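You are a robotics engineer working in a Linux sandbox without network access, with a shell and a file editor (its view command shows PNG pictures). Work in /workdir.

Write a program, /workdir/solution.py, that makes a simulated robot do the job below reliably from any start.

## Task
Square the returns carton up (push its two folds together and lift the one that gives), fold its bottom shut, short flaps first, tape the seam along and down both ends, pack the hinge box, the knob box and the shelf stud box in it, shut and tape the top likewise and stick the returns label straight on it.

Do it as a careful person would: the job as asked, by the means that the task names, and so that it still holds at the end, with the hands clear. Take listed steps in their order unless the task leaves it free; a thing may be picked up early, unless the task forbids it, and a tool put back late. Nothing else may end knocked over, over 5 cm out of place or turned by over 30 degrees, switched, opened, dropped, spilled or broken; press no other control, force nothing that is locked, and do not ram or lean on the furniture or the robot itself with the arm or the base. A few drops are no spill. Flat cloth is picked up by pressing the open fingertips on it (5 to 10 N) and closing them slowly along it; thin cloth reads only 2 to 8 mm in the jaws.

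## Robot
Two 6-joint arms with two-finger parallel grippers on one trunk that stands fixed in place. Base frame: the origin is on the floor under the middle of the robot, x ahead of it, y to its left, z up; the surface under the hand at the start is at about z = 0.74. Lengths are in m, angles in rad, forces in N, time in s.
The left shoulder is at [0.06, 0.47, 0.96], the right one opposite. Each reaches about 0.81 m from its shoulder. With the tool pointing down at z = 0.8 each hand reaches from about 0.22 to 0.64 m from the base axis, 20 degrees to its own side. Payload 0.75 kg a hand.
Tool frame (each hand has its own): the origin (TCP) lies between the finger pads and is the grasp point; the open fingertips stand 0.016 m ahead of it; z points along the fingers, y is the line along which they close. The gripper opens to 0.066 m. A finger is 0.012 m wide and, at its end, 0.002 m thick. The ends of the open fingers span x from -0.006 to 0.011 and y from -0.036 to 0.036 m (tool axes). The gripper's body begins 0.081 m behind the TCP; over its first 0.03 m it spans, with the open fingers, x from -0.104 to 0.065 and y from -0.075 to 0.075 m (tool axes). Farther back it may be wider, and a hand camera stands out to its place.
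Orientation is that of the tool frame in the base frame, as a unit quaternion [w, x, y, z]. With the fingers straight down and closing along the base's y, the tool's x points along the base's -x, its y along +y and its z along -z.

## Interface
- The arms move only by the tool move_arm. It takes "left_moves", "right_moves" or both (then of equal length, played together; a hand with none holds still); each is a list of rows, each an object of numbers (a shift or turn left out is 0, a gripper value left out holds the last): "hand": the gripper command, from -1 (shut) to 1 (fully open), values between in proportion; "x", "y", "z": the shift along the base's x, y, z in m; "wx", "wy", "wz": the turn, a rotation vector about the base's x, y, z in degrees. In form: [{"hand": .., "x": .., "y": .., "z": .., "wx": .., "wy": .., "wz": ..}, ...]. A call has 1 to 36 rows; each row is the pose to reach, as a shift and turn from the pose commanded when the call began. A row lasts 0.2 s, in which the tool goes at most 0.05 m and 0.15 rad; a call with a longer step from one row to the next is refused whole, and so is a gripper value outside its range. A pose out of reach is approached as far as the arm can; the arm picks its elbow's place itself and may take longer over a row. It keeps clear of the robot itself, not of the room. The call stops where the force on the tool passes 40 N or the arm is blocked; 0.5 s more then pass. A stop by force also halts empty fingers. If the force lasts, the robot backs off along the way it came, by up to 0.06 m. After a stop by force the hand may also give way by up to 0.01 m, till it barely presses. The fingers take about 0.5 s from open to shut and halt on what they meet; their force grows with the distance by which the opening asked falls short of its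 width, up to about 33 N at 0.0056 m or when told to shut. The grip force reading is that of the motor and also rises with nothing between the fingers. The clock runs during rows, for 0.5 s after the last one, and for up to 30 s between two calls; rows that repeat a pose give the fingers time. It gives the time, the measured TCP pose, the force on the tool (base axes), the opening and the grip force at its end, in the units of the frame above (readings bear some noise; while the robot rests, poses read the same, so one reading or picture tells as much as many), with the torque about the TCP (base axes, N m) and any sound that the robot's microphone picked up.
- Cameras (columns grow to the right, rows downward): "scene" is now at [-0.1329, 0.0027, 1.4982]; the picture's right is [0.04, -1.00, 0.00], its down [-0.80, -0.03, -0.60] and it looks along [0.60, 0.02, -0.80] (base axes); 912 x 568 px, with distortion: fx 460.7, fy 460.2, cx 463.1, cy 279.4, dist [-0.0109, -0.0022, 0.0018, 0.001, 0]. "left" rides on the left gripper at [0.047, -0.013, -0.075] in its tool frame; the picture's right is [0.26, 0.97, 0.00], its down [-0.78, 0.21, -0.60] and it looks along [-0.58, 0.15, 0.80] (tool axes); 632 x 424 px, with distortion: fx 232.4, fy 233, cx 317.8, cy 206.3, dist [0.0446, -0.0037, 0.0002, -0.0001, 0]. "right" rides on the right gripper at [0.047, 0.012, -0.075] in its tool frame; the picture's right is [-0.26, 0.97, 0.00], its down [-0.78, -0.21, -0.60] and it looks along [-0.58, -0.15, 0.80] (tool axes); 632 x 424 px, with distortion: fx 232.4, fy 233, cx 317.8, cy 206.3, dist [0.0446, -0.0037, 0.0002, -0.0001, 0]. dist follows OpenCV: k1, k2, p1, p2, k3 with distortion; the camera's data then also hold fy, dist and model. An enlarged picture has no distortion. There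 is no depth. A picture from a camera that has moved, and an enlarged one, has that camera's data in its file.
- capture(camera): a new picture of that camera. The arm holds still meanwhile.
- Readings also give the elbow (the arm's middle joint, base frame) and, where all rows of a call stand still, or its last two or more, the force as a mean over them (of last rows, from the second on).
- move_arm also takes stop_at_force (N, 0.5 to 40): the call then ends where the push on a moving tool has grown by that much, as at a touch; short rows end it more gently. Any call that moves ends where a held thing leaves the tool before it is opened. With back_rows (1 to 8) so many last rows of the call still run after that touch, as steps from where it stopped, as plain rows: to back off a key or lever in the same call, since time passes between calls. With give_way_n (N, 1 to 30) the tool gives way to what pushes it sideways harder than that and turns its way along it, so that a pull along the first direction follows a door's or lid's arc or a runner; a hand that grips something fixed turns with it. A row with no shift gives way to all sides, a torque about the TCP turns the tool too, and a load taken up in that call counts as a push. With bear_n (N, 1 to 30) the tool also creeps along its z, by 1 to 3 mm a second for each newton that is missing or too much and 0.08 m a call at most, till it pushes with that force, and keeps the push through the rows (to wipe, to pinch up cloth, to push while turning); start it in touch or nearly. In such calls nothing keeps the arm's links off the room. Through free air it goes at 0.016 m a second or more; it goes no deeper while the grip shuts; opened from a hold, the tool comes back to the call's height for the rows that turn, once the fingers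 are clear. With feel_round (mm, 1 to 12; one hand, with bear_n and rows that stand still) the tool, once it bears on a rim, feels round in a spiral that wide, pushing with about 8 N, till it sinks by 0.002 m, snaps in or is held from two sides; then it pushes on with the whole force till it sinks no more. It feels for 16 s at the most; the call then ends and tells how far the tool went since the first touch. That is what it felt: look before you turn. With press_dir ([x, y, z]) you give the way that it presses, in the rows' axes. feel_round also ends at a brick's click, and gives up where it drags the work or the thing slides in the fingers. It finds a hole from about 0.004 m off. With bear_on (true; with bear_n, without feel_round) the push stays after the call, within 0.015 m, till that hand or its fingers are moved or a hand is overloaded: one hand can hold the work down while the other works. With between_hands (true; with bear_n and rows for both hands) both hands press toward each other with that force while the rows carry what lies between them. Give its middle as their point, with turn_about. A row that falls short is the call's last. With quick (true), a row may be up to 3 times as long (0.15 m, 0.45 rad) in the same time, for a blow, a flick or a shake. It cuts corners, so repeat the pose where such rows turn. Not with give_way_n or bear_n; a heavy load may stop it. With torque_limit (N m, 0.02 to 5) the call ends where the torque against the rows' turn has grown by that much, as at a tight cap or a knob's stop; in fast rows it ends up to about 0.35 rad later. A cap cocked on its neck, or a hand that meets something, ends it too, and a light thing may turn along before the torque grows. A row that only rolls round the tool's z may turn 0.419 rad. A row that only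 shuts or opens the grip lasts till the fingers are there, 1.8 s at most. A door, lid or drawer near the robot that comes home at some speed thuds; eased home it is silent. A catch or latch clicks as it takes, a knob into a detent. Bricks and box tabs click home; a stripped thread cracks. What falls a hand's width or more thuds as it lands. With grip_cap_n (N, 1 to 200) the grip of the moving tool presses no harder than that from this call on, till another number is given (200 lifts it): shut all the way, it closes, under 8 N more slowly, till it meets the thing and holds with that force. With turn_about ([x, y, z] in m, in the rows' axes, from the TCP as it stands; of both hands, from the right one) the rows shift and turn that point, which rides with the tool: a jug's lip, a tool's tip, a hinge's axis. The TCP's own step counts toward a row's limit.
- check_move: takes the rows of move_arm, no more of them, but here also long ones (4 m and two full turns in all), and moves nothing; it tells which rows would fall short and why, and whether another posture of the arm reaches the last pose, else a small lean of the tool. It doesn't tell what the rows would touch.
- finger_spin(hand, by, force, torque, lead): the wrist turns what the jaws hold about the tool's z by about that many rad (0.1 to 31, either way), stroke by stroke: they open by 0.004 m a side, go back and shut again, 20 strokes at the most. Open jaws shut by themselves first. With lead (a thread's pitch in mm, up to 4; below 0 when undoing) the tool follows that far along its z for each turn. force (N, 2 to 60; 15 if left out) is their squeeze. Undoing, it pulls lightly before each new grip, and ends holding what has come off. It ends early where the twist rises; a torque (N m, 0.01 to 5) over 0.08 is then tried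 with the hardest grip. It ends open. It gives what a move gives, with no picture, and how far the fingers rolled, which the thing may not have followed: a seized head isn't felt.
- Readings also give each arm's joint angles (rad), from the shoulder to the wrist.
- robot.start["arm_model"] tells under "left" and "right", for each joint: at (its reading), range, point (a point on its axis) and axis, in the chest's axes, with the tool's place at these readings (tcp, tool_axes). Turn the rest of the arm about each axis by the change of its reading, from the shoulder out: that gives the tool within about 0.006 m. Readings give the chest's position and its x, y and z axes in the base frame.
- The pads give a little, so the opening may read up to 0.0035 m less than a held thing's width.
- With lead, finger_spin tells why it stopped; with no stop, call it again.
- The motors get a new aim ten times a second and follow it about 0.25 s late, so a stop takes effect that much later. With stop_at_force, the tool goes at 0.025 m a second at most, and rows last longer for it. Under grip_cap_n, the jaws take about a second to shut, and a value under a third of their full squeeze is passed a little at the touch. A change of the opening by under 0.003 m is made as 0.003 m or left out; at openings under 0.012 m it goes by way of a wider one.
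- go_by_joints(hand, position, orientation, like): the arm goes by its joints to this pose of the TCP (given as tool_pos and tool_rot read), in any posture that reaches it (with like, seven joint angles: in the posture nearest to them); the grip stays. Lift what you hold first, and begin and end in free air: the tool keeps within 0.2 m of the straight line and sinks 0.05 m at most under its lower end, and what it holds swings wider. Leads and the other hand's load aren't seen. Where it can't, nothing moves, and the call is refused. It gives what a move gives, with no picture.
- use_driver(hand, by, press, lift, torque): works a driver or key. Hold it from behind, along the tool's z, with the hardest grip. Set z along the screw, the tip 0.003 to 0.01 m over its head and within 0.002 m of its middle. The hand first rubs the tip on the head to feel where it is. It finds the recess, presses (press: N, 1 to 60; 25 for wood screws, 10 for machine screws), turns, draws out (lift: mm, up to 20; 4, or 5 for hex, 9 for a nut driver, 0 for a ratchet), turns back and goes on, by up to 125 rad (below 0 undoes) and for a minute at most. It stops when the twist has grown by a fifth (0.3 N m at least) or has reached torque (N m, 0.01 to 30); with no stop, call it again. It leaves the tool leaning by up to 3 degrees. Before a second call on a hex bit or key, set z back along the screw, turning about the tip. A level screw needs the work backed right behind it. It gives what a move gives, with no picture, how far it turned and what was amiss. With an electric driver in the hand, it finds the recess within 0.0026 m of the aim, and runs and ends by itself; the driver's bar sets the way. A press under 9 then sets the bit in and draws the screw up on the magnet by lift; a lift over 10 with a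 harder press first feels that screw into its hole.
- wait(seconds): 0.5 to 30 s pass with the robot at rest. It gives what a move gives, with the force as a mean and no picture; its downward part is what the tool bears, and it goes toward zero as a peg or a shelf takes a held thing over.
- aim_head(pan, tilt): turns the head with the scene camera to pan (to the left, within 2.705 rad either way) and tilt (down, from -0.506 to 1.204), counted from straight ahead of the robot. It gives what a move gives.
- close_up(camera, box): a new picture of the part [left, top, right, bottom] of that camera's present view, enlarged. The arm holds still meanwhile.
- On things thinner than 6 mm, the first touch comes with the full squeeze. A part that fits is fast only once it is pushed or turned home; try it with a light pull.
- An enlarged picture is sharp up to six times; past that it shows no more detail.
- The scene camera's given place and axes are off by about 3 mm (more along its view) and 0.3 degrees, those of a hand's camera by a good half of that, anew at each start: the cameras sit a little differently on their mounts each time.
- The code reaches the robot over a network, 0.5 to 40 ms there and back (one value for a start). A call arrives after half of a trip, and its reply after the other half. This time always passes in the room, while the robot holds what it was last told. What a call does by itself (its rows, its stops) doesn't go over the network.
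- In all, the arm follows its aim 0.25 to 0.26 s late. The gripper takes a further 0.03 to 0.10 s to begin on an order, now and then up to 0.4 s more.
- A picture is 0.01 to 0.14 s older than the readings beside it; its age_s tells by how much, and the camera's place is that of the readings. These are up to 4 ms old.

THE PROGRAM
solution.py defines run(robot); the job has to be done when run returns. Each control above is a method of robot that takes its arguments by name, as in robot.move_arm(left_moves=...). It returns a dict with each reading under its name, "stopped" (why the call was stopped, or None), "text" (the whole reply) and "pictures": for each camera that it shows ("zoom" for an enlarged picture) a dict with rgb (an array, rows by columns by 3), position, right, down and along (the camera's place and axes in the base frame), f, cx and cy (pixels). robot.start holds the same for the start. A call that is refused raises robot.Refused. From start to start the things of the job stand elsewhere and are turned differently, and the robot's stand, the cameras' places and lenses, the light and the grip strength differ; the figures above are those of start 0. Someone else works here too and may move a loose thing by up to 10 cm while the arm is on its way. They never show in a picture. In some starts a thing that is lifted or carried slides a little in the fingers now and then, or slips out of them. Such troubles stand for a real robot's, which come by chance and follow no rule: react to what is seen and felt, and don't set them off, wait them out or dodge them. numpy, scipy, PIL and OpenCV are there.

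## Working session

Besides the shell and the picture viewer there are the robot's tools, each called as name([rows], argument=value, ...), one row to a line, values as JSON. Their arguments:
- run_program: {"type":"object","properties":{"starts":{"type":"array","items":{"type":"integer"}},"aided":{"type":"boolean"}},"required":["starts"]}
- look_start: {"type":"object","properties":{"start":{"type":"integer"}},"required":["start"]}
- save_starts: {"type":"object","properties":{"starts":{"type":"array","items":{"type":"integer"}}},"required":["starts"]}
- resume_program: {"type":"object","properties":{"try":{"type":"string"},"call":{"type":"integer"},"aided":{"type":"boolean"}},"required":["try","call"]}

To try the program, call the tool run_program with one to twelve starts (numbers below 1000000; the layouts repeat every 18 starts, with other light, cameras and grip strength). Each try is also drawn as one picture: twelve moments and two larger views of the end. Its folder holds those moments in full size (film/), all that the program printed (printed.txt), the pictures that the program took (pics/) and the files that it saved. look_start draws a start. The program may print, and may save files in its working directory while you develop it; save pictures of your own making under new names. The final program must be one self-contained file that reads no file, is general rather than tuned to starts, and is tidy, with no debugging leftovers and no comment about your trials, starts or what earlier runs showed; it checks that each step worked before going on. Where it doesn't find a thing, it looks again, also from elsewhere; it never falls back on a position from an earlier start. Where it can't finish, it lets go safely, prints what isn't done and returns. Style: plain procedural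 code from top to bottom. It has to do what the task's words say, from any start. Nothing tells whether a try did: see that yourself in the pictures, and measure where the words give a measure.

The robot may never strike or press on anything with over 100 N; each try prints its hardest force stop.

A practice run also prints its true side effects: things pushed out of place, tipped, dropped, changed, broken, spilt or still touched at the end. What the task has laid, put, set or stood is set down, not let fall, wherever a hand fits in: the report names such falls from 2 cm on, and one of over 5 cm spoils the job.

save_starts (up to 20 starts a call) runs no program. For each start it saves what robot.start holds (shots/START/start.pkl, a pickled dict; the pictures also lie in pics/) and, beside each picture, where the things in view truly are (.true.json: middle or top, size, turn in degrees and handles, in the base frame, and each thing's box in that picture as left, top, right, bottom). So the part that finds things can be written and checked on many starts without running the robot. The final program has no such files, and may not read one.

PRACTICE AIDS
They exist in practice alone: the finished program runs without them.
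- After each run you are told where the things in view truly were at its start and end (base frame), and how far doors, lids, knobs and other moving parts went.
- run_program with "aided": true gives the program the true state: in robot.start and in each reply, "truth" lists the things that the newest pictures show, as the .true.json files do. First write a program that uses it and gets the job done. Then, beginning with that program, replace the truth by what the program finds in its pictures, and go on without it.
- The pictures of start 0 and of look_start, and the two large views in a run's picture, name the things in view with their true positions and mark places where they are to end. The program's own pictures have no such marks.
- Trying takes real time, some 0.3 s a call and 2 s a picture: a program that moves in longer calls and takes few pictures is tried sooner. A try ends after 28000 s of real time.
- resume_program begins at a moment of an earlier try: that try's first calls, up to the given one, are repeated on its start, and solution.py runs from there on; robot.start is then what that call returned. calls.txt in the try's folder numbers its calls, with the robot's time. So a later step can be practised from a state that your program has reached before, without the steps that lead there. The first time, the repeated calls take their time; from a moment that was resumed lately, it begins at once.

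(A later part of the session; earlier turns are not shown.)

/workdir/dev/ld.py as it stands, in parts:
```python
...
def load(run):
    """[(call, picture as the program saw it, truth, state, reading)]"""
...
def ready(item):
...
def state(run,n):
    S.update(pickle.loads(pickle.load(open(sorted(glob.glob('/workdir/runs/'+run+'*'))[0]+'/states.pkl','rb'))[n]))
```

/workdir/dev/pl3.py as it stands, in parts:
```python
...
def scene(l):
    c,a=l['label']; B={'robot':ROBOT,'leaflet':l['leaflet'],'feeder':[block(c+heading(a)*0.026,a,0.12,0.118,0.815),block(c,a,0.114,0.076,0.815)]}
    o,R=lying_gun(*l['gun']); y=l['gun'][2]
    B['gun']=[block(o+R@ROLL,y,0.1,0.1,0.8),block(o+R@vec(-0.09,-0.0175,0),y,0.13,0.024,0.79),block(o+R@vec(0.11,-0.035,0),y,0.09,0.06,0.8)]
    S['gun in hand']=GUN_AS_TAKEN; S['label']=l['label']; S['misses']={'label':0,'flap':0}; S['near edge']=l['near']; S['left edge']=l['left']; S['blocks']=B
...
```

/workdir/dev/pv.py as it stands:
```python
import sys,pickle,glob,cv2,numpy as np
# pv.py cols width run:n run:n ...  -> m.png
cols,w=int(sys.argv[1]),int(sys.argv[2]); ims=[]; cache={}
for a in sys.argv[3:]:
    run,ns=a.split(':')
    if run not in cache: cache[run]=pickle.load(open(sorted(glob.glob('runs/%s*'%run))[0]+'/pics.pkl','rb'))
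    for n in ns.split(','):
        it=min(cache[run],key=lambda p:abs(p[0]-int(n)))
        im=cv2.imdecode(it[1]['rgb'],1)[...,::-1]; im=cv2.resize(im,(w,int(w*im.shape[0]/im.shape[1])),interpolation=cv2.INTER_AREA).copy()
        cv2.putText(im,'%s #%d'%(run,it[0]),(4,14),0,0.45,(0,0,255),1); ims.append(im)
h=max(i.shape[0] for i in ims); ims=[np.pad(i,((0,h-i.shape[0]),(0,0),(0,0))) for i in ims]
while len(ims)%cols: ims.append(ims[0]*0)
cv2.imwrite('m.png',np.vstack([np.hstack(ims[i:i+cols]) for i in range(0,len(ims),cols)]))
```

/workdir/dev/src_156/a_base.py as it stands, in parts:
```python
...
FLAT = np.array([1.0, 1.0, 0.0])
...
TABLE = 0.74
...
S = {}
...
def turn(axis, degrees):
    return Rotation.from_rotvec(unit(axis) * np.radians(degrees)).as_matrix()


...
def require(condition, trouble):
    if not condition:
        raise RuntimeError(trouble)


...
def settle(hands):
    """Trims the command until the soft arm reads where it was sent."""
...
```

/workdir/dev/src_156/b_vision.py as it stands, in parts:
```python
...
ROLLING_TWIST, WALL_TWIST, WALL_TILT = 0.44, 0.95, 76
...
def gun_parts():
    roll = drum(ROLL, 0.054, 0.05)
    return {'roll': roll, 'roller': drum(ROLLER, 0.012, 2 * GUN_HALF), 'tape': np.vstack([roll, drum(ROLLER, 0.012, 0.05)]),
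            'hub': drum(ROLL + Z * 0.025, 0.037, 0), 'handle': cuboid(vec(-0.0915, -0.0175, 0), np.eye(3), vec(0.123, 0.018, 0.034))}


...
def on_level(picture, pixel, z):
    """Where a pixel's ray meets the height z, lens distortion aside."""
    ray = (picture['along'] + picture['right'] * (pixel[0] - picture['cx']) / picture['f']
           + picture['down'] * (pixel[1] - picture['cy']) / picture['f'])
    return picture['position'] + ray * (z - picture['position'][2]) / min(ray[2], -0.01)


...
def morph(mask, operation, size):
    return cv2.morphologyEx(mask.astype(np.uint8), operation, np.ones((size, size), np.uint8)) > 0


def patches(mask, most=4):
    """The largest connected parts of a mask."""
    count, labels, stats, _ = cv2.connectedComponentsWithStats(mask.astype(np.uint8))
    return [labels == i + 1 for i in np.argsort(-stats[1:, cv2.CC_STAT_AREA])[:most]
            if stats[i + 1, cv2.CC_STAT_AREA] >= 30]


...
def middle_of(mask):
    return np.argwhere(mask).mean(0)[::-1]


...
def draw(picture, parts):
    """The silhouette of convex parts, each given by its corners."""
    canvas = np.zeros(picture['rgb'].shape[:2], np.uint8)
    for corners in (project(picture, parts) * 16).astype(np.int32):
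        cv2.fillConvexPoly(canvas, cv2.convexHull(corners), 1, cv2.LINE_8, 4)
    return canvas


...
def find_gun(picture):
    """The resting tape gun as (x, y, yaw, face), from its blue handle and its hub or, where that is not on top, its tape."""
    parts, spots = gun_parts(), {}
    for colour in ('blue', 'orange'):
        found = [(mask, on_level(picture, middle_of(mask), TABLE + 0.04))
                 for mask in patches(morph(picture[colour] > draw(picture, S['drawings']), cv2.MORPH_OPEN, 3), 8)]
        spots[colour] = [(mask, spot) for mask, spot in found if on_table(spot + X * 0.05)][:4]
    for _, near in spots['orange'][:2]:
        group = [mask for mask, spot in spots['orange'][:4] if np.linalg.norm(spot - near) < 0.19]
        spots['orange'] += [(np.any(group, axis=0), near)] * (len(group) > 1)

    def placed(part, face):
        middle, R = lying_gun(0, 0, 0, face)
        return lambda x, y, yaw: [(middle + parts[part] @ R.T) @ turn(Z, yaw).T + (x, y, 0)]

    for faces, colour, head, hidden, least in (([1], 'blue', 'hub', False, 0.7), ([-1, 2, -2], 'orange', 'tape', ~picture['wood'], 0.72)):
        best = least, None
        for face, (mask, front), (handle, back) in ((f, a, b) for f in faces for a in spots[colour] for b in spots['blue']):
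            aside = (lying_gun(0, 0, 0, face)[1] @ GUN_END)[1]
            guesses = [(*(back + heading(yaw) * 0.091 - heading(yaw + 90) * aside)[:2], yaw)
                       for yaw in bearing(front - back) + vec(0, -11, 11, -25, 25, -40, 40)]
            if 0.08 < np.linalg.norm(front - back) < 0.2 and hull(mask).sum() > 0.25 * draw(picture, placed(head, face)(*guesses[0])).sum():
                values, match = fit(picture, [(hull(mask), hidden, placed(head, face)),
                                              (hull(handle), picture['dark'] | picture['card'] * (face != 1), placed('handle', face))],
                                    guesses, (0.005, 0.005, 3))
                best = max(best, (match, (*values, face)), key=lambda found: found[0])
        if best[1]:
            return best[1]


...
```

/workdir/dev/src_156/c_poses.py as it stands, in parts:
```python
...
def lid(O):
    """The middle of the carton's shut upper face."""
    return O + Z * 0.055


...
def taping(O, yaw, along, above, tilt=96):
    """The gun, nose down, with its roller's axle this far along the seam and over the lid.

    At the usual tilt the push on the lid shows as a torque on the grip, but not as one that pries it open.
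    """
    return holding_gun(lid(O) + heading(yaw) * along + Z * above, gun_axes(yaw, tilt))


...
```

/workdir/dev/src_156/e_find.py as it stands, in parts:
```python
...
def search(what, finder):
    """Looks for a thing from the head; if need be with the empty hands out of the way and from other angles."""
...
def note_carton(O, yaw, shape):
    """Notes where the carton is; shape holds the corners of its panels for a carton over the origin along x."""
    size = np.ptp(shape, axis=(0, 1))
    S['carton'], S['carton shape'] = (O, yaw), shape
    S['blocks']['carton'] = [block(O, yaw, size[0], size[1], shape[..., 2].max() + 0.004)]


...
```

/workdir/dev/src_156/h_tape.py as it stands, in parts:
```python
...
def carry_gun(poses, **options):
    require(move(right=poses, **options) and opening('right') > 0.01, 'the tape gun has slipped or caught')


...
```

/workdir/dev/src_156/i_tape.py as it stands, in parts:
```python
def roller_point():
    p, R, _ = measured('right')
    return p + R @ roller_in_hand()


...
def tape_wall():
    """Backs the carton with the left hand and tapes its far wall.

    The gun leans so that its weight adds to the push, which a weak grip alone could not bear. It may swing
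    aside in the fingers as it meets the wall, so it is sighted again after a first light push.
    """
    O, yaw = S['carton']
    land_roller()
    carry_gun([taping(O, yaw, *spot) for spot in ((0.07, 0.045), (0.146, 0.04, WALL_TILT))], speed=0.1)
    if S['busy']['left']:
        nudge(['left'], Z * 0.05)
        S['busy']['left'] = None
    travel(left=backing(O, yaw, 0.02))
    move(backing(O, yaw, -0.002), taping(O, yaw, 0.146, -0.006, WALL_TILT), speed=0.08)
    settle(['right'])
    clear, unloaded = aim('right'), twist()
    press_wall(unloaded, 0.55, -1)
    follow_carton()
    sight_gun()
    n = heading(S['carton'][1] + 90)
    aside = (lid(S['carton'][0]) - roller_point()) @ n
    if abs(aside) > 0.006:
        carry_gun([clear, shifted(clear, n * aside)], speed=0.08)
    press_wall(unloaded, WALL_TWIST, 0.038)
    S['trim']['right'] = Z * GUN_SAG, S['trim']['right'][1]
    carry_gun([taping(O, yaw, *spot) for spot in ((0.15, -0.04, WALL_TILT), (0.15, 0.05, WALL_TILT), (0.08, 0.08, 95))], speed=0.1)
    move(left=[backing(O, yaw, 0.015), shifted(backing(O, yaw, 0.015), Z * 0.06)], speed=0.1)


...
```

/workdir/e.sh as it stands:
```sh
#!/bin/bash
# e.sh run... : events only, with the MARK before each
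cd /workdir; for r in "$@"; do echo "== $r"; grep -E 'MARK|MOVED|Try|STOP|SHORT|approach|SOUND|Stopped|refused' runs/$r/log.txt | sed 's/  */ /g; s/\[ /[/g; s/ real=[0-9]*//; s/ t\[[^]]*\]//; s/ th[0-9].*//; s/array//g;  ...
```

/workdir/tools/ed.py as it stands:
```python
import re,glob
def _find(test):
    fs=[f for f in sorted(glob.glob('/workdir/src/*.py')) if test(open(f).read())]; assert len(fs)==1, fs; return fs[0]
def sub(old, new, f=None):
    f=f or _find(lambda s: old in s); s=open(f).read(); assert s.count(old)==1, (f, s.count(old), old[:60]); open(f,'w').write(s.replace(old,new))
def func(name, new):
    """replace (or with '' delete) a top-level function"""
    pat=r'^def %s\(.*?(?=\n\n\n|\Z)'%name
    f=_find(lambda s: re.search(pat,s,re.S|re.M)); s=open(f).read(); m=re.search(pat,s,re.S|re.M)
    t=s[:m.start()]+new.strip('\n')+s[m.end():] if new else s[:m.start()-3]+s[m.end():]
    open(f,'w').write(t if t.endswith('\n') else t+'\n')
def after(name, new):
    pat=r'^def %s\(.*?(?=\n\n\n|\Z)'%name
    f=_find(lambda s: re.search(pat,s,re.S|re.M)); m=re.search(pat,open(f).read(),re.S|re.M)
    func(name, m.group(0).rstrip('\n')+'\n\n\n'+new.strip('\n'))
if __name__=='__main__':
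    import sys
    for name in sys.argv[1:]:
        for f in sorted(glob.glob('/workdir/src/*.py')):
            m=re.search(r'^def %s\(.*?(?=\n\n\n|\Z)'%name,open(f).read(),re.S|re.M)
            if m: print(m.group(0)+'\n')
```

```bash
cd /workdir && sed -n '362,476p' runs/156_start57/log.txt | cut -c1-150 | awk 'NR<12 || NR>52'
```

```text
MARK 966 take_gun t=1165 real=1731 O[0.411 0.069 0.792] y173.0 t[-0. -0.  1.] th87.4 bb=90 bt=80 fb=90 ft=90 lb=90 lt=92 rb=90 
   carton #967 [0.419 0.069] -6.0 [] m0.89 err [8. 1.] 1.0  th87.4 bb=90 bt=80 fb=90 ft=90 lt=92 rb=90 rt=90 
   sight #970 roller [ 0. -0. 10.] turn [-0.  2.  0.]
    #971 [69  2 31] lag[ 5  5 21] F[ 3  4 -4] M0.06 o19.5 TRUE [72.  6. 32.] t96 sw0 C[-8. -2.] -1
    #974 [70  0 32] lag[ 4  5 23] F[ 3  4 -4] M0.08 o19.5 TRUE [74.  4. 33.] t96 sw0 C[-8. -2.] -1
    #975 [71  0 30] lag[ 4  5 20] F[ 3  4 -4] M0.08 o19.5 TRUE [75.  4. 31.] t95 sw1 C[-8. -2.] -1
    #976 [71  0 24] lag[ 4  5 19] F[ 3  4 -4] M0.04 o19.5 TRUE [72.  4. 26.] t96 sw1 C[-8. -2.] -1
    #977 [71  0 21] lag[ 4  4 17] F[ 2  2 -3] M0.07 o19.5 TRUE [74.  4. 22.] t95 sw1 C[-8. -2.] -1
    #978 [70  0 17] lag[ 5  5 14] F[ 3  3 -2] M0.15 o19.5 TRUE [74.  3. 18.] t95 sw1 C[-8. -2.] -1
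    #979 [70  1 17] lag[5 4 9] F[ 3  1 -1] M0.19 o19.5 TRUE [74.  6. 18.] t95 sw1 C[-8. -2.] -1
    #980 [71  2 16] lag[3 3 4] F[1 0 0] M0.19 o19.5 TRUE [75.  4. 17.] t95 sw2 C[-8. -2.] -1
    #1024 [67  3 10] lag[5 2 1] F[2 1 2] M0.34 o19.5 TRUE [69.  6. 10.] t96 sw1 C[-7. -2.] -1
    #1025 [68  4  9] lag[ 4  2 -2] F[1 1 3] M0.36 o19.5 TRUE [69.  6. 10.] t96 sw1 C[-7. -2.] -1
    #1026 [68  4 10] lag[ 4  1 -5] F[1 1 4] M0.44 o19.5 TRUE [69.  6. 10.] t97 sw1 C[-7. -2.] -1
   sight #1027 roller [ 5. -1. -8.] turn [ 0. -3. -0.]
    #1028 [62 -3 12] lag[-2  4 -5] F[6 4 6] M0.45 o19.5 TRUE [63.  1. 10.] t97 sw1 C[-7. -2.] -1
    #1029 [52 -3 12] lag[-4  5 -5] F[6 3 5] M0.43 o19.5 TRUE [52.  0. 10.] t97 sw1 C[-7. -2.] -1
    #1030 [40  0 12] lag[-4  5 -5] F[5 4 6] M0.49 o19.5 TRUE [40.  1. 10.] t97 sw0 C[-7. -2.] -1
    #1031 [28  0 12] lag[-4  5 -5] F[5 2 6] M0.41 o19.5 TRUE [28.  1. 10.] t97 sw0 C[-7. -2.] -1
    #1032 [16  0 12] lag[-5  5 -5] F[5 3 5] M0.43 o19.5 TRUE [17. -0. 10.] t97 sw0 C[-7. -2.] -1
    #1033 [ 7  0 12] lag[-7  5 -5] F[5 5 5] M0.34 o19.5 TRUE [ 9. -0.  9.] t96 sw0 C[-7. -2.] -1
    #1034 [ 6 -6 47] lag[ 5  6 35] F[-1  0 -6] M0.04 o19.5 TRUE [ 8. -4. 44.] t97 sw-3 C[-7. -2.] -1
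    #1035 [103 -81  73] lag[-1  6 13] F[-7 -4 -4] M0.06 o19.5 TRUE [106. -76.  71.] t96 sw-0 C[-7. -2.] -1
   carton #1036 [0.419 0.069] -5.9 [] m0.90 err [8. 1.] 1.1  th87.5 bb=90 bt=90 fb=90 ft=90 lt=92 rb=90 rt=90 
   tape #1037 .##.###### near wall False
   sight #1041 roller [ 5. -1. -7.] turn [-0. -3.  0.]
    #1042 [70 -2 34] lag[ 3  4 11] F[ 1  1 -3] M0.08 o19.5 TRUE [72.  1. 31.] t96 sw-0 C[-8. -2.] -1
    #1043 [70 -2 30] lag[ 3  4 10] F[ 1  0 -3] M0.11 o19.5 TRUE [72.  1. 27.] t96 sw-0 C[-8. -2.] -1
    #1044 [70 -2 25] lag[3 4 9] F[ 0  0 -2] M0.10 o19.5 TRUE [72. -1. 22.] t96 sw-0 C[-8. -2.] -1
    #1045 [70 -2 18] lag[3 4 9] F[ 0  0 -2] M0.07 o19.5 TRUE [72.  0. 16.] t96 sw-0 C[-8. -2.] -1
    #1046 [69 -3 12] lag[3 5 9] F[ 0  0 -2] M0.04 o19.5 TRUE [71.  0. 10.] t96 sw-0 C[-8. -2.] -1
    #1047 [69 -2 12] lag[4 4 3] F[-1 -2  1] M0.22 o19.5 TRUE [72.  0.  9.] t96 sw0 C[-8. -2.] -1
    #1048 [69  0 12] lag[ 3  3 -2] F[2 1 2] M0.31 o19.5 TRUE [72.  2.  9.] t97 sw1 C[-8. -2.] -1
    #1049 [69  0 12] lag[ 4  3 -4] F[-1  0  2] M0.44 o19.5 TRUE [70.  1. 10.] t97 sw1 C[-8. -2.] -1
   sight #1050 roller [ 5. -1. -9.] turn [-0. -3.  0.]
    #1051 [142  -1  33] lag[ 6  4 18] F[-7 -4 -4] M0.20 o19.5 TRUE [146.   4.  31.] t77 sw1 C[-8. -2.] -1
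    #1056 [140  -5 -22] lag[ 3  8 28] F[ 4  4 -4] M0.18 o19.5 TRUE [143.  -2. -24.] t77 sw-1 C[-7. -2.] -1
    #1057 [137  -9 -25] lag[ 2 12 38] F[ 7  7 -5] M0.15 o19.5 TRUE [140.  -4. -27.] t78 sw-1 C[-7. -2.] -1
    #1058 [133  -5 -15] lag[ 1 11 38] F[ 7  7 -6] M0.16 o19.5 TRUE [133.  -1. -17.] t78 sw-1 C[-7. -2.] -1
    #1059 [127  -5 -11] lag[ 2 12 38] F[ 8  7 -5] M0.18 o19.5 TRUE [128.  -1. -13.] t78 sw-1 C[-7. -2.] -1
    #1060 [124  -5  -7] lag[ 0 12 37] F[ 8  7 -5] M0.07 o19.5 TRUE [124.  -0.  -9.] t78 sw-1 C[-7. -2.] -1
    #1061 [123  -7  -6] lag[-5 15 36] F[ 8  6 -5] M-0.01 o19.5 TRUE [125.  -2.  -8.] t78 sw-1 C[-7. -2.] -1
    #1062 [123  -5  -6] lag[-10  17  36] F[ 8  6 -7] M-0.18 o19.5 TRUE [124.   0.  -8.] t77 sw-1 C[-7. -2.] -1
    #1063 [122  -3  -6] lag[-13  18  37] F[ 9  5 -6] M-0.28 o19.5 TRUE [125.   2.  -8.] t77 sw-1 C[-7. -2.] -1
    #1064 [122  -2  -6] lag[-15  19  37] F[ 9  6 -6] M-0.35 o19.5 TRUE [126.   0.  -8.] t76 sw-2 C[-7. -2.] -1
   carton #1065 [0.421 0.069] -6.4 [] m0.92 err [9. 1.] 0.6  th87.5 bb=90 bt=90 fb=90 ft=90 lt=92 rb=90 rt=90 
   sight #1066 roller [ 5. -1. -7.] turn [-0. -2.  0.]
    #1067 [118   0  -5] lag[-18  21  35] F[ 9  5 -5] M-0.40 o19.5 TRUE [126.   3.  -7.] t75 sw-1 C[-9. -3.] -1
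    #1068 [116   0   0] lag[-21  22  31] F[ 9  5 -5] M-0.50 o19.5 TRUE [123.   3.  -3.] t75 sw-1 C[-9. -3.] -1
    #1069 [112   3   4] lag[-22  21  24] F[ 8  6 -2] M-0.62 o19.5 TRUE [121.   4.   1.] t74 sw-1 C[-9. -3.] -1
    #1070 [111   3   3] lag[-24  20  19] F[ 9  4 -1] M-0.65 o19.5 TRUE [119.   4.   1.] t74 sw-1 C[-9. -3.] -1
    #1071 [109   3   3] lag[-25  19  15] F[9 5 0] M-0.76 o19.8 TRUE [121.   5.   2.] t73 sw-0 C[-9. -3.] -1
    #1072 [107   3   3] lag[-24  17  10] F[9 5 1] M-0.82 o19.8 TRUE [121.   4.   2.] t72 sw0 C[-9. -3.] -1
    #1073 [105  -2  -7] lag[-21  19  15] F[ 8  2 -4] M-0.88 o20.5 TRUE [126.   1.  -8.] t70 sw0 C[-9. -3.] -2
    #1074 [105  -2  -9] lag[-19  17  12] F[ 6  1 -3] M-0.72 o20.5 TRUE [127.   3. -10.] t70 sw1 C[-10.  -3.] -2
    #1075 [105  -3 -13] lag[-21  18  11] F[ 6  3 -2] M-0.85 o20.5 TRUE [126.   1. -14.] t70 sw1 C[-10.  -3.] -2
    #1076 [104  -4 -15] lag[-19  18   8] F[ 5  1 -3] M-0.78 o20.5 TRUE [126.   0. -16.] t70 sw1 C[-10.  -3.] -2
    #1077 [104  -5 -19] lag[-19  18   7] F[ 5  1 -2] M-0.73 o20.5 TRUE [124.  -0. -20.] t71 sw1 C[-10.  -3.] -2
    #1078 [104  -5 -24] lag[-20  18   7] F[ 4 -1 -2] M-0.68 o20.5 TRUE [126.   0. -25.] t70 sw1 C[-10.  -3.] -2
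    #1079 [105  -6 -29] lag[-23  20   7] F[ 4  1 -2] M-0.63 o20.5 TRUE [126.  -1. -30.] t70 sw1 C[-10.  -3.] -2
    #1080 [105  -6 -34] lag[-26  23   7] F[ 5  0 -2] M-0.66 o20.5 TRUE [126.  -2. -35.] t70 sw1 C[-10.  -3.] -2
    #1081 [105  -5 -36] lag[-28  23   4] F[ 4 -1  0] M-0.52 o20.5 TRUE [124.  -1. -38.] t71 sw1 C[-10.  -3.] -2
    #1082 [105  -4 -38] lag[-34  25   1] F[6 0 1] M-0.66 o20.5 TRUE [126.   2. -40.] t70 sw1 C[-10.  -3.] -2
    #1083 [106  -4 -42] lag[-37  26   0] F[ 6 -2  2] M-0.70 o20.5 TRUE [126.   2. -44.] t70 sw1 C[-10.  -3.] -2
    #1084 [106  -4 -46] lag[-39  27  -1] F[ 7 -1  0] M-0.83 o20.5 TRUE [127.   4. -48.] t70 sw2 C[-10.  -3.] -2
    #1085 [ 97 -15   5] lag[-20  21  88] F[ 20  12 -12] M-0.94 o21.1 TRUE [126.   1.  -6.] t90 sw-1 C[-10.  -3.] -2
   wall done
   STOP #1087 stopped in row 3 (right hand): the arm was blocked; the commanded pose is now the measured one
   STOP #1088 stopped in row 4 (right hand): the force on the tool passed its limit at 40 N (the readings are from after the stop); the commanded pose
Trying again, because an arm has met something on its way
   STOP #1090 stopped in row 5 (right hand): the arm was blocked; the commanded pose is now the measured one
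   STOP #1091 stopped in row 4 (right hand): the force on the tool passed its limit at 40 N (the readings are from after the stop); the commanded pose
Trying again, because I cannot find the tape gun
Stopped, because I cannot find the tape gun. Not done: taping its top, labelling it.
```

```bash
cd /workdir && sed -n '1082,1100p' runs/156_start57/calls.txt | tr '\n' ';'; python3 dev/pv.py 2 700 156_start57:1065,1066,1096,1100; ls runs/156_start57/pics | sed -n '1,3p;$p'; ls runs/156_start57/pics | wc -l; ls runs/156_start57/film
```

```text
1082 1259.3 s move_arm;1083 1260.1 s move_arm;1084 1260.8 s move_arm;1085 1263.9 s move_arm;1086 1265.2 s move_arm;1087 1266.3 s move_arm;1088 1267.8 s move_arm;1089 1269.8 s wait;1090 1271.2 s move_arm;1091 1272.5 s move_arm;1092 1273.2 s go_by_joints;1093 1274.1 s move_arm;1094 1274.9 s move_arm;1095 1275.6 s move_arm;1096 1276.3 s move_arm;1097 1277.0 s move_arm;1098 1277.7 s move_arm;1099 1278.5 s move_arm;1100 1279.2 s move_arm;000_left.json
000_left.png
000_right.json
998_zoom.png
448
00_0s.png
01_57s.png
02_182s.png
03_501s.png
04_765s.png
05_1159s.png
06_1305s.png
07_1312s.png
08_1327s.png
09_1342s.png
10_1358s.png
11_1362s.png
```

View /workdir/m.png

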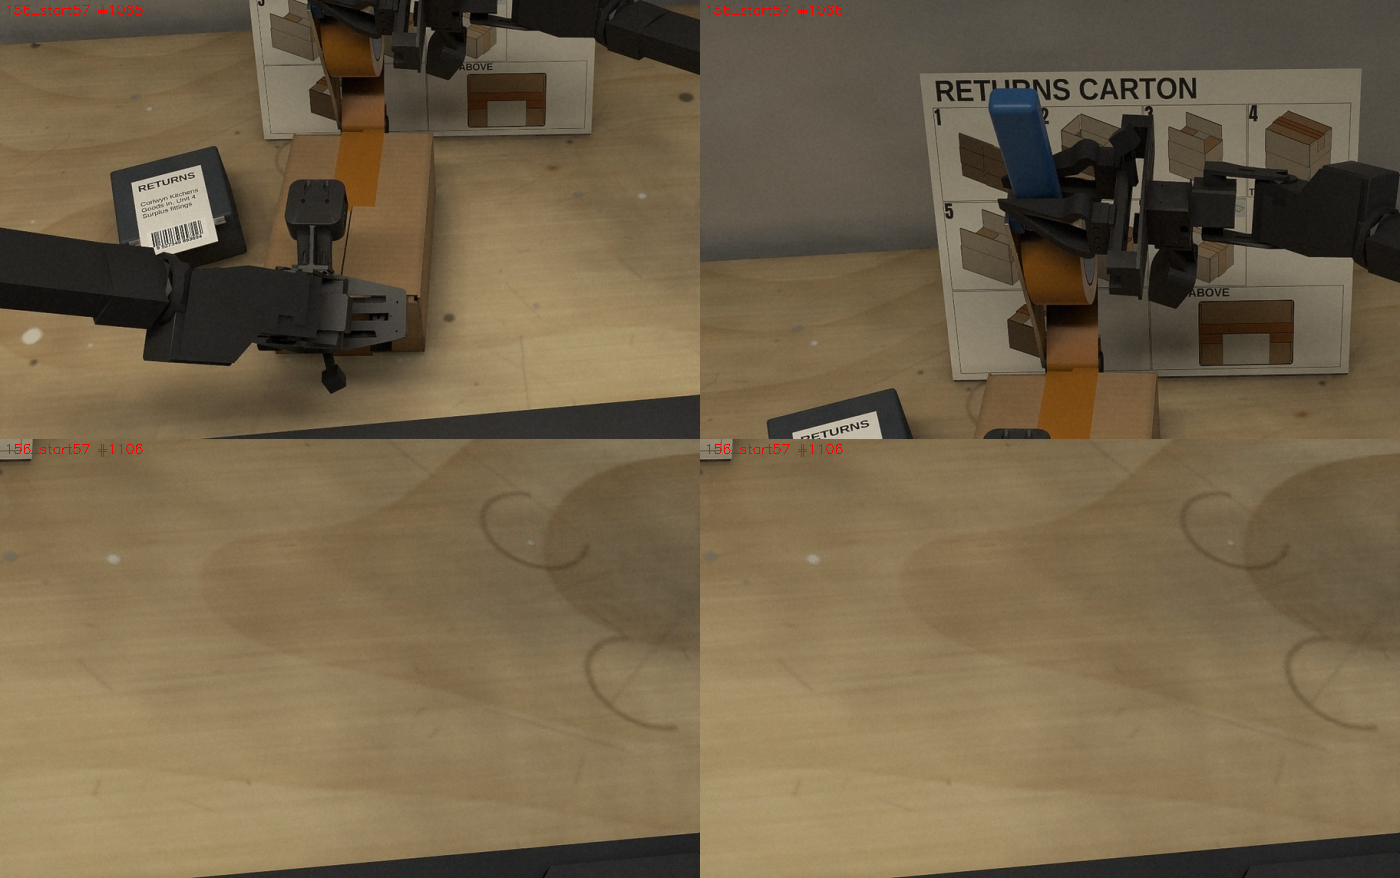

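```bash
cd /workdir && for s in 76 44 73 68; do echo == $s; sed -n '/The drop test/,$p' runs/156_start$s/log.txt | grep -v MARK | cut -c1-130 | head -24; done; python3 - <<'P'
import glob,cv2,numpy as np
ims=[]
for s in (76,44,73,68):
    f=sorted(glob.glob('/workdir/runs/156_start%d/pics/*scene.png'%s),key=lambda f:int(f.split('/')[-1].split('_')[0]))
    k={73:-4}.get(s,-1); im=cv2.imread(f[k]); cv2.putText(im,f[k].split('runs/')[1],(5,15),0,.5,(0,0,255)); ims.append(im[:420,200:])
cv2.imwrite('/workdir/m.png',np.vstack([np.hstack(ims[:2]),np.hstack(ims[2:])]))
P
```

```text
== 76
The drop test 6 14
   gun [ 0.639 -0.109] -70 no truth -2
   MOVED #1377 blue tape gun [ 5. 46.  0.] -1 hand 0.13
Trying again, because the fingertip has missed the gun
   gun [0.521 0.041] -134 no truth -2
Trying again, because the tape gun lies out of reach
   gun [0.521 0.041] -134 no truth -2
The gun is lost: the tape gun lies out of reach
== 44
The drop test 17 20
   gun [ 0.538 -0.029] -167 no truth -2
Trying again, because the tape gun lies out of reach
   gun [ 0.537 -0.029] -167 no truth -2
Trying again, because the tape gun lies out of reach
   gun [ 0.537 -0.029] -167 no truth -2
The gun is lost: the tape gun lies out of reach
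== 73
The drop test 12 15
Trying again, because I cannot find the tape gun
Trying again, because I cannot find the tape gun
The gun is lost: I cannot find the tape gun
== 68
The drop test 7 15
   gun [ 0.481 -0.197] -135 no truth 2
   gun [ 0.483 -0.195] -135 no truth 2
   gun [ 0.485 -0.194] -135 no truth 2
   gun [ 0.484 -0.193] -135 no truth 2
   gun [ 0.484 -0.193] -135 no truth 2
   gun [ 0.482 -0.196] -135 no truth 2
   gun [ 0.485 -0.194] -135 no truth 2
   gun [ 0.485 -0.195] -136 no truth 2
Trying again, because the tape gun does not turn over
   gun [ 0.484 -0.193] -135 no truth 2
   gun [ 0.484 -0.194] -135 no truth 2
   gun [ 0.483 -0.194] -135 no truth 2
   gun [ 0.484 -0.196] -135 no truth 2
   gun [ 0.484 -0.192] -134 no truth 2
   gun [ 0.483 -0.195] -135 no truth 2
   gun [ 0.484 -0.194] -135 no truth 2
   gun [ 0.485 -0.195] -135 no truth 2
Trying again, because the tape gun does not turn over
   gun [ 0.483 -0.195] -135 no truth 2
   gun [ 0.482 -0.196] -135 no truth 2
   gun [ 0.484 -0.193] -135 no truth 2
   gun [ 0.484 -0.195] -135 no truth 2
   gun [ 0.484 -0.194] -135 no truth 2
```

View /workdir/m.png

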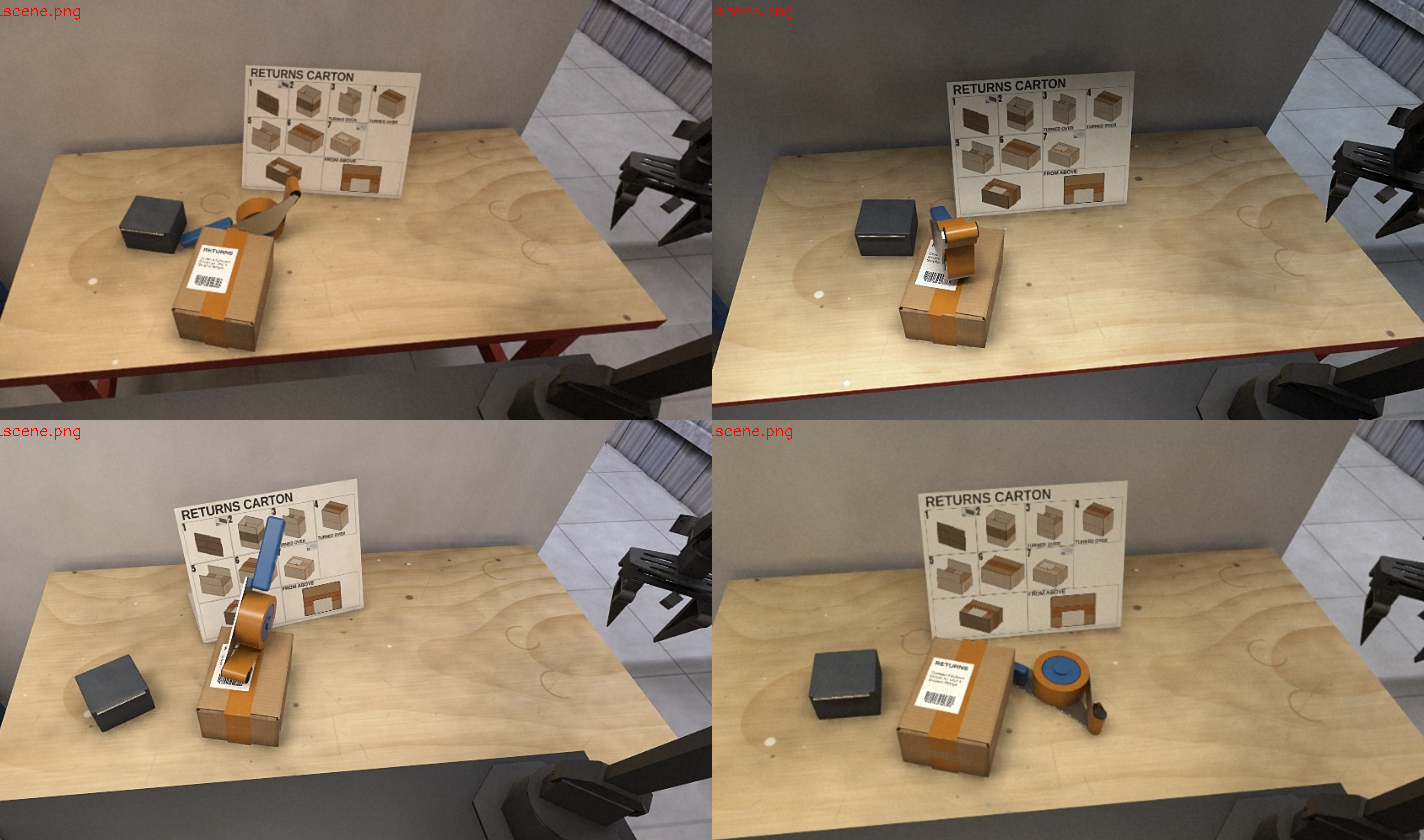

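```bash
cd /workdir && PYTHONPATH=tools python3 - <<'P'
from ed import *
sub("""    parts, spots = gun_parts(), {}
    for colour in ('blue', 'orange'):
        found = [(mask, on_level(picture, middle_of(mask), TABLE + 0.04))
                 for mask in patches(morph(picture[colour] > draw(picture, S['drawings']), cv2.MORPH_OPEN, 3), 8)]
""","""    parts, spots = gun_parts(), {}
    carton = draw(picture, S.get('carton panels', np.zeros((0, 4, 3)))) > 0
    for colour, other in (('blue', False), ('orange', carton | draw(picture, S['drawings']))):
        found = [(mask, on_level(picture, middle_of(mask), TABLE + 0.04))
                 for mask in patches(morph(picture[colour] > other, cv2.MORPH_OPEN, 3), 8)]
""")
sub("picture['dark'] | picture['card'] * (face != 1), placed","picture['dark'] | carton, placed")
sub("if 0.08 < np.linalg.norm(front - back) < 0.2 and","if 0.07 < np.linalg.norm(front - back) < 0.2 and")
sub("""    S['carton'], S['carton shape'] = (O, yaw), shape
""","""    S['carton'], S['carton shape'], S['carton panels'] = (O, yaw), shape, shape @ turn(Z, yaw).T + O * FLAT
""")
sub("""    carry_gun([taping(O, yaw, *spot) for spot in ((0.15, -0.04, WALL_TILT), (0.15, 0.05, WALL_TILT), (0.08, 0.08, 95))], speed=0.1)
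""","""    for above in (-0.04, 0.05):
        carry_gun(taping(O, yaw, 0.15, above, WALL_TILT), speed=0.1)
        settle(['right'])
    require(roller_point()[2] > lid(O)[2] + 0.015, 'the roller has caught on the carton')
    carry_gun(taping(O, yaw, 0.08, 0.08, 95), speed=0.1)
""")
P
cat > dev/ge3.py <<'P'
exec(open('/workdir/dev/ld.py').read())
for run in sys.argv[1:]:
    L=load(run); n0=int(re.search(r'MARK (\d+) before',open(glob.glob('runs/'+run)[0]+'/log.txt').read()).group(1)); state(run,n0); note_carton(*S['carton'],S['carton shape'])
    for it in [i for i in L if i[0]>n0+18][:4]:
        g=find_gun(ready(it)); t=it[2].get('blue tape gun'); print(run,it[0],g and np.round(g,3),t and (t['centre'],t['yaw'],t['tilt']))
P
python3 dev/ge3.py 156_start68 156_start76 156_start44; ./e.sh $(ls runs | grep ^156 | grep -v start57) | grep -v "tape gun" | cut -c1-140
```

```text
156_start68 1460 [   0.494   -0.203 -125.158    1.   ] None
156_start68 1462 None None
156_start68 1463 [   0.495   -0.201 -125.776    1.   ] None
156_start68 1464 [   0.494   -0.202 -124.587    1.   ] None
156_start76 1372 [  0.62   -0.095 -75.337  -2.   ] None
156_start76 1374 None None
156_start76 1375 [  0.619  -0.093 -75.861  -2.   ] None
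156_start76 1376 [  0.611  -0.09  -81.834  -2.   ] None
156_start44 1363 None None
156_start44 1365 None None
156_start44 1366 None None
156_start44 1367 None None
== 156_start44
[56:get_bearings]  MOVED #61 hinge box [-3. 45. 0.] 2 hand 0.07
 MOVED #62 hinge box [-1. 35. 0.] 1 hand 0.08
TRY the hinge box is not under the hand
== 156_start49
== 156_start52
[86:shift_box]  MOVED #99 hinge box [33. -26. 0.] -1 hand 0.06
[216:push_folds]  SHORT #222 right (row 4: the arm would meet the robot's body; short by 0.007 m and 0.0 rad)
[229:stand_up]  MOVED #245 returns carton [3. 27. 0.] 1 hand 0.60
== 156_start54
== 156_start61
[85:shift_box]  MOVED #100 knob box [-35. 4. 0.] 1 hand 0.04
[165:shift_box]  MOVED #180 shelf stud box [-36. 5. 0.] 1 hand 0.04
[918:pack_box]  MOVED #923 knob box [34. -29. 0.] 1 hand 0.05
TRY the knob box is not under the hand
== 156_start64
[86:shift_box]  MOVED #100 hinge box [-34. -1. 0.] 22 hand 0.05
== 156_start66
[56:get_bearings]  MOVED #74 knob box [-35. 4. 0.] 0 hand 0.05
[130:shift_box]  MOVED #132 shelf stud box [35. 65. 0.] 1 hand 0.08
TRY the shelf stud box is not under the hand
== 156_start68
[1447:take_gun]  STOP #1452 row 3 (right hand): the held thing left the tool
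== 156_start73
[1094:take_gun] TRY the tape does not take
== 156_start76
TRY the fingertip has missed the gun
== 156_start81
[87:shift_box]  MOVED #89 hinge box [8. -52. 0.] -1 hand 0.08
TRY the hinge box is not under the hand
[1298:put_gun_back]  SHORT #1308 right (row 1: the arm would meet the robot's body; short by 0.006 m and 0.017 rad)
```

```bash
cd /workdir && grep -n "inside\|tape #\|MARK.*\(fold_\|tape_seam\|take_gun\|label\)\|Try\|label" runs/156_start73/log.txt | tail -42 | cut -c1-170
```

```text
111:   tape #342 .#.#.##### near wall False
173:   tape #422 .....##### near wall False
193:MARK 489 take_gun t=607 real=975 O[ 0.383 -0.006  0.866] y160.0 t[-0. -0. -1.] th89.2 bb=90 fb=90 lb=90 
215:   tape #516 #####...## near wall True
237:   tape #541 ########## near wall True
301:   tape #624 ########## near wall True
319:   tape #683 ########## near wall True
320:MARK 683 tape_seam t=788 real=1268  
337:   tape #726 .......... near wall False
346:   box inside shelf stud box 0.29
348:   inside s[-56  -5  21] 1 t0
353:   box inside hinge box 0.32
355:   inside h[ 16 -10  25] 0 t5 s[-56  -5  21] 1 t0
360:   box inside knob box 0.90
362:   inside h[ 16 -10  25] 0 t5 k[ 2 -5 62] 1 t5 s[-56  -5  21] 1 t0
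365:MARK 860 fold_short t=1002 real=1551 O[ 0.366 -0.032  0.792] y-169.0 t[-0. -0.  1.] th89.2 bt=-55 fb=90 ft=-66 lb=90 lt=96 rb=90 rt=88 
373:MARK 915 fold_long t=1052 real=1636 O[ 0.36  -0.018  0.792] y-171.0 t[-0. -0.  1.] th89.2 bb=90 bt=74 fb=90 ft=83 lb=90 lt=96 rb=90 rt=89 
378:MARK 929 take_gun t=1074 real=1681 O[ 0.36  -0.018  0.792] y-171.0 t[-0. -0.  1.] th89.2 bb=90 bt=75 fb=90 ft=84 lt=96 rb=90 rt=89 
399:   tape #953 .#.#.##### near wall False
449:   tape #1024 .........# near wall False
469:MARK 1094 take_gun t=1240 real=1980 O[ 0.365 -0.016  0.792] y-20.0 t[-0. -0.  1.] th89.1 bb=90 bt=85 fb=90 ft=78 lb=90 lt=96 rt=89 
488:   tape #1117 ##........ near wall True
507:   tape #1140 ##........ near wall True
528:   tape #1164 ##......## near wall True
529:Trying again, because the tape does not take
537:MARK 1189 take_gun t=1330 real=2171 O[ 0.365 -0.016  0.792] y-20.0 t[-0. -0.  1.] th89.1 bb=90 bt=89 fb=90 ft=86 lb=90 lt=96 rt=90 
558:   tape #1212 ##.#.##### near wall True
605:   tape #1275 #....##### near wall True
628:MARK 1356 take_gun t=1498 real=2453 O[ 0.366 -0.016  0.792] y161.0 t[-0. -0.  1.] th89.1 bb=90 bt=89 fb=90 ft=86 lt=96 rb=90 rt=90 
653:   tape #1383 ########## near wall True
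658:   tape #1397 ########## near wall True
659:MARK 1397 tape_seam t=1545 real=2542  
660:   label [0.402 0.237] 26 err [ 1. -3.] -0.2
663:   choose to_label [ 0.42 -0.02] -20 30
669:   held label #1425 end[-4.  0. 13.] askew -1.1 -> centre[ 0.375 -0.026  0.916] yaw -33.6 ('true', array([ 0.376, -0.026,  0.905]), -34.0, 35)
670:MARK 1425 take_label t=1580 real=2589 O[ 0.42  -0.018  0.792] y163.0 t[-0. -0.  1.] th89.1 bb=90 bt=88 fb=90 ft=86 lt=96 rb=90 rt=90 
673:   label at [-4. 29.  2.] -2 2 [0.845, 0.853]
674:MARK 1485 stick_label t=1642 real=2700  
675:The carton is packed, taped and labelled.
680:MARK 1498 take_gun t=1658 real=2720  
682:Trying again, because I cannot find the tape gun
683:Trying again, because I cannot find the tape gun
```

```bash
cd /workdir && python3 dev/pv.py 3 520 156_start73:953,1024,1164,1275,1397,1485
```

```text
(no output)
```

View /workdir/m.png

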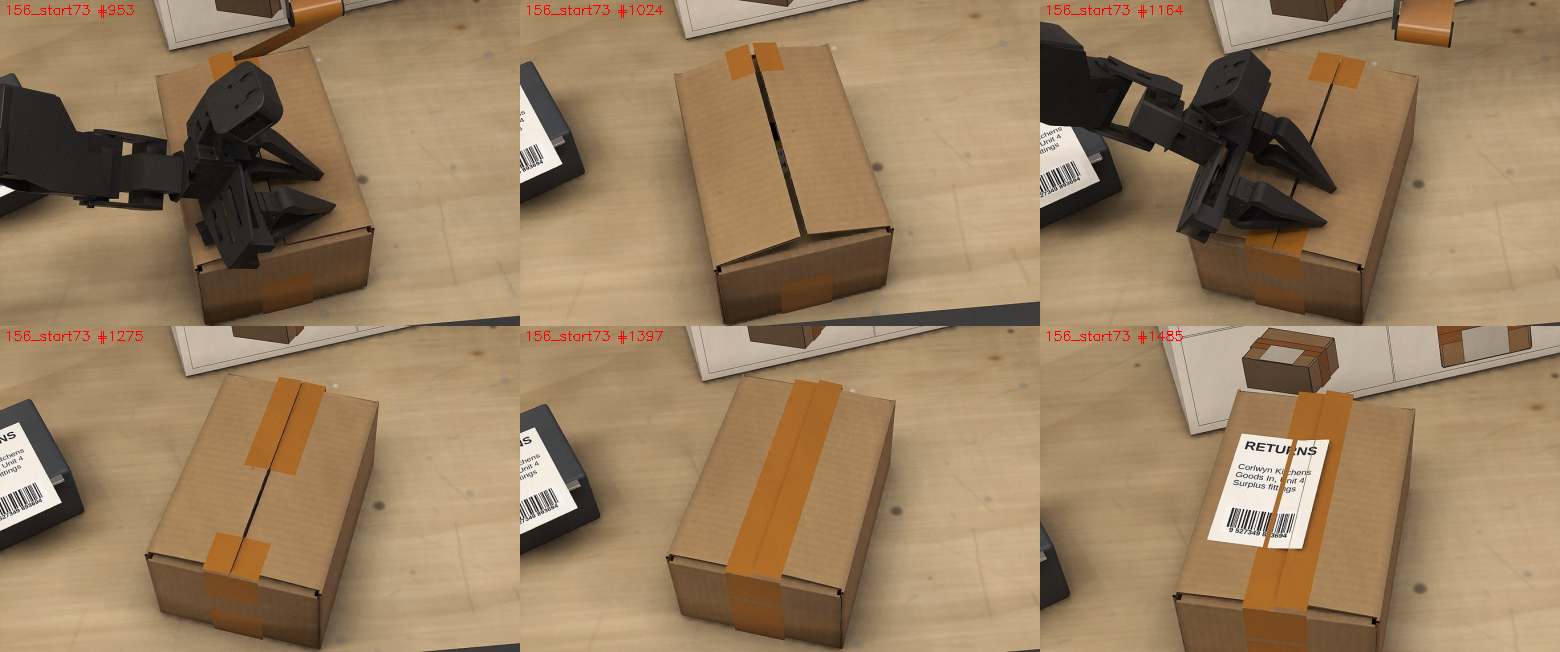

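```bash
cd /workdir && sed -n '378,399p;469,487p' runs/156_start73/log.txt | cut -c1-118; for s in $(ls runs | grep -E '^(156|150)'); do echo $s $(grep "MARK.*\(take_gun\)" runs/$s/log.txt | awk '{s=""; for(i=1;i<=NF;i++) if ($i ~ /^(bb|fb)=/ && $0 ~ /0.866/ || $i ~ /^(bt|ft)=/ && $0 ~ /0.792/) s=s substr($i,4) "/"; printf "%s ", s}'); done
```

```text
MARK 929 take_gun t=1074 real=1681 O[ 0.36  -0.018  0.792] y-171.0 t[-0. -0.  1.] th89.2 bb=90 bt=75 fb=90 ft=84 lt=96
   carton #930 [ 0.363 -0.02 ] 8.2 [] m0.85 err [ 3. -1.] -0.8  th89.2 bb=90 bt=75 fb=90 ft=84 lt=96 rb=90 rt=89 
   sight #934 roller [-0.  0.  1.] turn [-0.  1. -0.]
    #935 [71  2 36] lag[ 1 10  7] F[-1  0 -2] M0.11 o19.5 TRUE [81. -2. 39.] t94 sw0 C[-3.  2.] 1
    #936 [70  1 30] lag[ 1 10  7] F[ 1  1 -3] M0.04 o19.5 TRUE [78. -1. 33.] t95 sw0 C[-3.  2.] 1
    #937 [70  2 25] lag[1 9 6] F[ 1  0 -1] M0.18 o19.5 TRUE [78.  1. 29.] t95 sw1 C[-3.  2.] 1
    #938 [70  3 22] lag[1 8 4] F[ 2 -1  0] M0.22 o19.5 TRUE [79. -0. 26.] t95 sw1 C[-3.  2.] 1
    #939 [70  3 18] lag[1 8 3] F[ 0 -1  0] M0.18 o19.5 TRUE [79.  0. 22.] t95 sw1 C[-3.  2.] 1
    #940 [69  4 15] lag[2 7 2] F[0 0 0] M0.19 o19.5 TRUE [80.  2. 18.] t94 sw1 C[-3.  2.] 1
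    #941 [69  4 10] lag[2 7 2] F[1 0 1] M0.24 o19.5 TRUE [80.  2. 13.] t94 sw1 C[-3.  2.] 1
    #942 [69  4  6] lag[2 7 1] F[1 1 0] M0.23 o19.5 TRUE [80.  2. 10.] t94 sw1 C[-3.  2.] 1
    #943 [70  5  6] lag[ 2  6 -3] F[1 0 3] M0.38 o19.5 TRUE [78.  3. 10.] t95 sw2 C[-3.  2.] 1
   sight #944 roller [ 6. -1.  5.] turn [-0.  1. -0.]
    #945 [71 12 11] lag[12 -3 -3] F[-6 -2  4] M0.55 o19.5 TRUE [78.  3. 10.] t96 sw1 C[-3.  2.] 1
    #946 [85  3 11] lag[11 -1 -1] F[-5 -2  3] M0.43 o19.5 TRUE [91. -6. 10.] t96 sw1 C[-3.  2.] 1
    #947 [95  2 11] lag[12 -2 -1] F[-6 -2  3] M0.47 o19.5 TRUE [102.  -4.  10.] t96 sw1 C[-3.  2.] 1
    #948 [115 -10   1] lag[2 9 9] F[-5 -3 -2] M-0.25 o19.5 TRUE [124. -17.  -0.] t95 sw0 C[-3.  2.] 1
    #949 [112 -15 -23] lag[-6 20 30] F[12  3 -6] M-0.64 o19.8 TRUE [128. -22. -27.] t93 sw-1 C[-3.  2.] 1
    #950 [105 -14  45] lag[ 9  4 36] F[ 1  1 -6] M0.04 o19.2 TRUE [114. -18.  42.] t98 sw0 C[-3.  2.] 1
    #951 [ 99 -77  52] lag[ 2  8 26] F[ 8  3 -4] M0.07 o19.2 TRUE [110. -80.  48.] t96 sw-0 C[-3.  2.] 1
   carton #952 [ 0.363 -0.019] 8.2 [] m0.85 err [ 3. -1.] -0.8  th89.2 bb=90 bt=82 fb=90 ft=90 lt=96 rb=90 rt=90 
   tape #953 .#.#.##### near wall False
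MARK 1094 take_gun t=1240 real=1980 O[ 0.365 -0.016  0.792] y-20.0 t[-0. -0.  1.] th89.1 bb=90 bt=85 fb=90 ft=78 lb=90
   carton #1095 [ 0.367 -0.018] -19.9 [] m0.91 err [ 3. -2.] 0.1  th89.1 bb=90 bt=85 fb=90 ft=78 lb=90 lt=96 rt=89 
   sight #1098 roller [-0. -0.  9.] turn [-0.  2.  0.]
    #1099 [67  0 35] lag[7 5 4] F[ 0  0 -3] M0.11 o19.5 TRUE [76. -4. 38.] t95 sw-1 C[-3.  1.] -0
    #1102 [71  0 30] lag[10  9 10] F[-2 -2 -3] M0.04 o19.5 TRUE [79. -3. 34.] t95 sw-1 C[-3.  1.] -0
    #1103 [73  2 27] lag[8 7 7] F[-1  1 -3] M0.06 o19.5 TRUE [79. -2. 31.] t95 sw-1 C[-3.  1.] -0
    #1104 [73  3 22] lag[7 6 6] F[ 1  0 -2] M0.09 o19.5 TRUE [81. -1. 25.] t95 sw-1 C[-3.  1.] -0
    #1105 [74  5 22] lag[7 4 0] F[0 0 1] M0.30 o19.5 TRUE [82.  1. 26.] t95 sw-0 C[-3.  1.] -0
    #1106 [74  6 22] lag[ 7  2 -3] F[ 0 -1  2] M0.31 o19.5 TRUE [82.  3. 25.] t95 sw-0 C[-3.  1.] -0
    #1107 [74  7 22] lag[ 6  1 -6] F[1 0 3] M0.34 o19.5 TRUE [81.  3. 25.] t96 sw-0 C[-3.  1.] -0
    #1108 [74  8 20] lag[ 6  0 -7] F[ 0 -1  4] M0.41 o19.5 TRUE [83.  2. 24.] t95 sw-0 C[-3.  1.] -0
   sight #1109 roller [-8.  1.  8.] turn [-0.  1.  0.]
    #1110 [79  3  9] lag[14  0 -5] F[-3 -2  3] M0.61 o19.5 TRUE [83. -1. 22.] t97 sw-0 C[-3.  1.] -0
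    #1111 [91 -1  9] lag[13  3 -2] F[-4 -1  2] M0.45 o19.5 TRUE [98. -2. 21.] t96 sw1 C[-3.  1.] -0
    #1112 [111  -6   1] lag[6 8 6] F[-3 -3 -4] M0.07 o19.5 TRUE [118.  -4.  13.] t95 sw1 C[-3.  1.] -0
    #1113 [110  -6  -7] lag[-6 11  9] F[ 3  2 -2] M-0.20 o19.5 TRUE [119.  -4.   5.] t95 sw1 C[-3.  1.] -0
    #1114 [107 -14  48] lag[10 10 30] F[ 0  0 -7] M0.02 o19.5 TRUE [118. -13.  59.] t96 sw-1 C[-3.  1.] -0
    #1115 [108 -77  63] lag[ 3  7 18] F[ 4  3 -4] M0.09 o19.5 TRUE [120. -75.  73.] t96 sw1 C[-3.  1.] -0
   carton #1116 [ 0.367 -0.018] -19.9 [] m0.90 err [ 3. -2.] 0.1  th89.1 bb=90 bt=88 fb=90 ft=80 lb=90 lt=96 rt=90 
150_start27 80/90/ 90/90/ 76/89/ 90/90/ 90/90/
150_start39 79/90/
150_start41 79/90/ 90/90/ 74/82/ 90/90/ 90/90/ 90/90/ 90/90/ 90/89/
150_start42 78/90/ 90/90/
150_start43 75/85/ 90/90/ 90/90/ 80/90/ 90/90/ 90/90/
150_start45 88/77/ 90/90/ 90/90/
150_start47 79/90/ 90/90/ 80/90/ 90/90/
150_start48
150_start53 90/90/ 76/86/ 90/90/
150_start58 79/90/ 90/90/
150_start62 82/90/ 90/90/ 90/90/ 80/90/ 90/90/
150_start63 82/90/ 90/90/ 77/87/ 90/90/
156_start44 81/90/ 90/90/ 80/90/ 90/90/
156_start49 73/82/ 90/90/ 90/
156_start52 90/90/ 76/87/ 90/90/ 90/ 90/
156_start54 78/89/ 90/90/ 90/90/ 90/90/
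156_start57 80/90/ 90/90/ 80/90/
156_start61 81/90/ 90/90/ 77/90/ 90/90/
156_start64 76/87/ 90/90/
156_start66 75/86/ 90/90/ 75/84/ 90/90/
156_start68 73/82/ 90/90/ 90/90/
156_start73 90/90/ 75/84/ 85/78/ 89/86/ 89/86/
156_start76 78/90/ 90/90/
156_start81 79/90/ 90/90/
```

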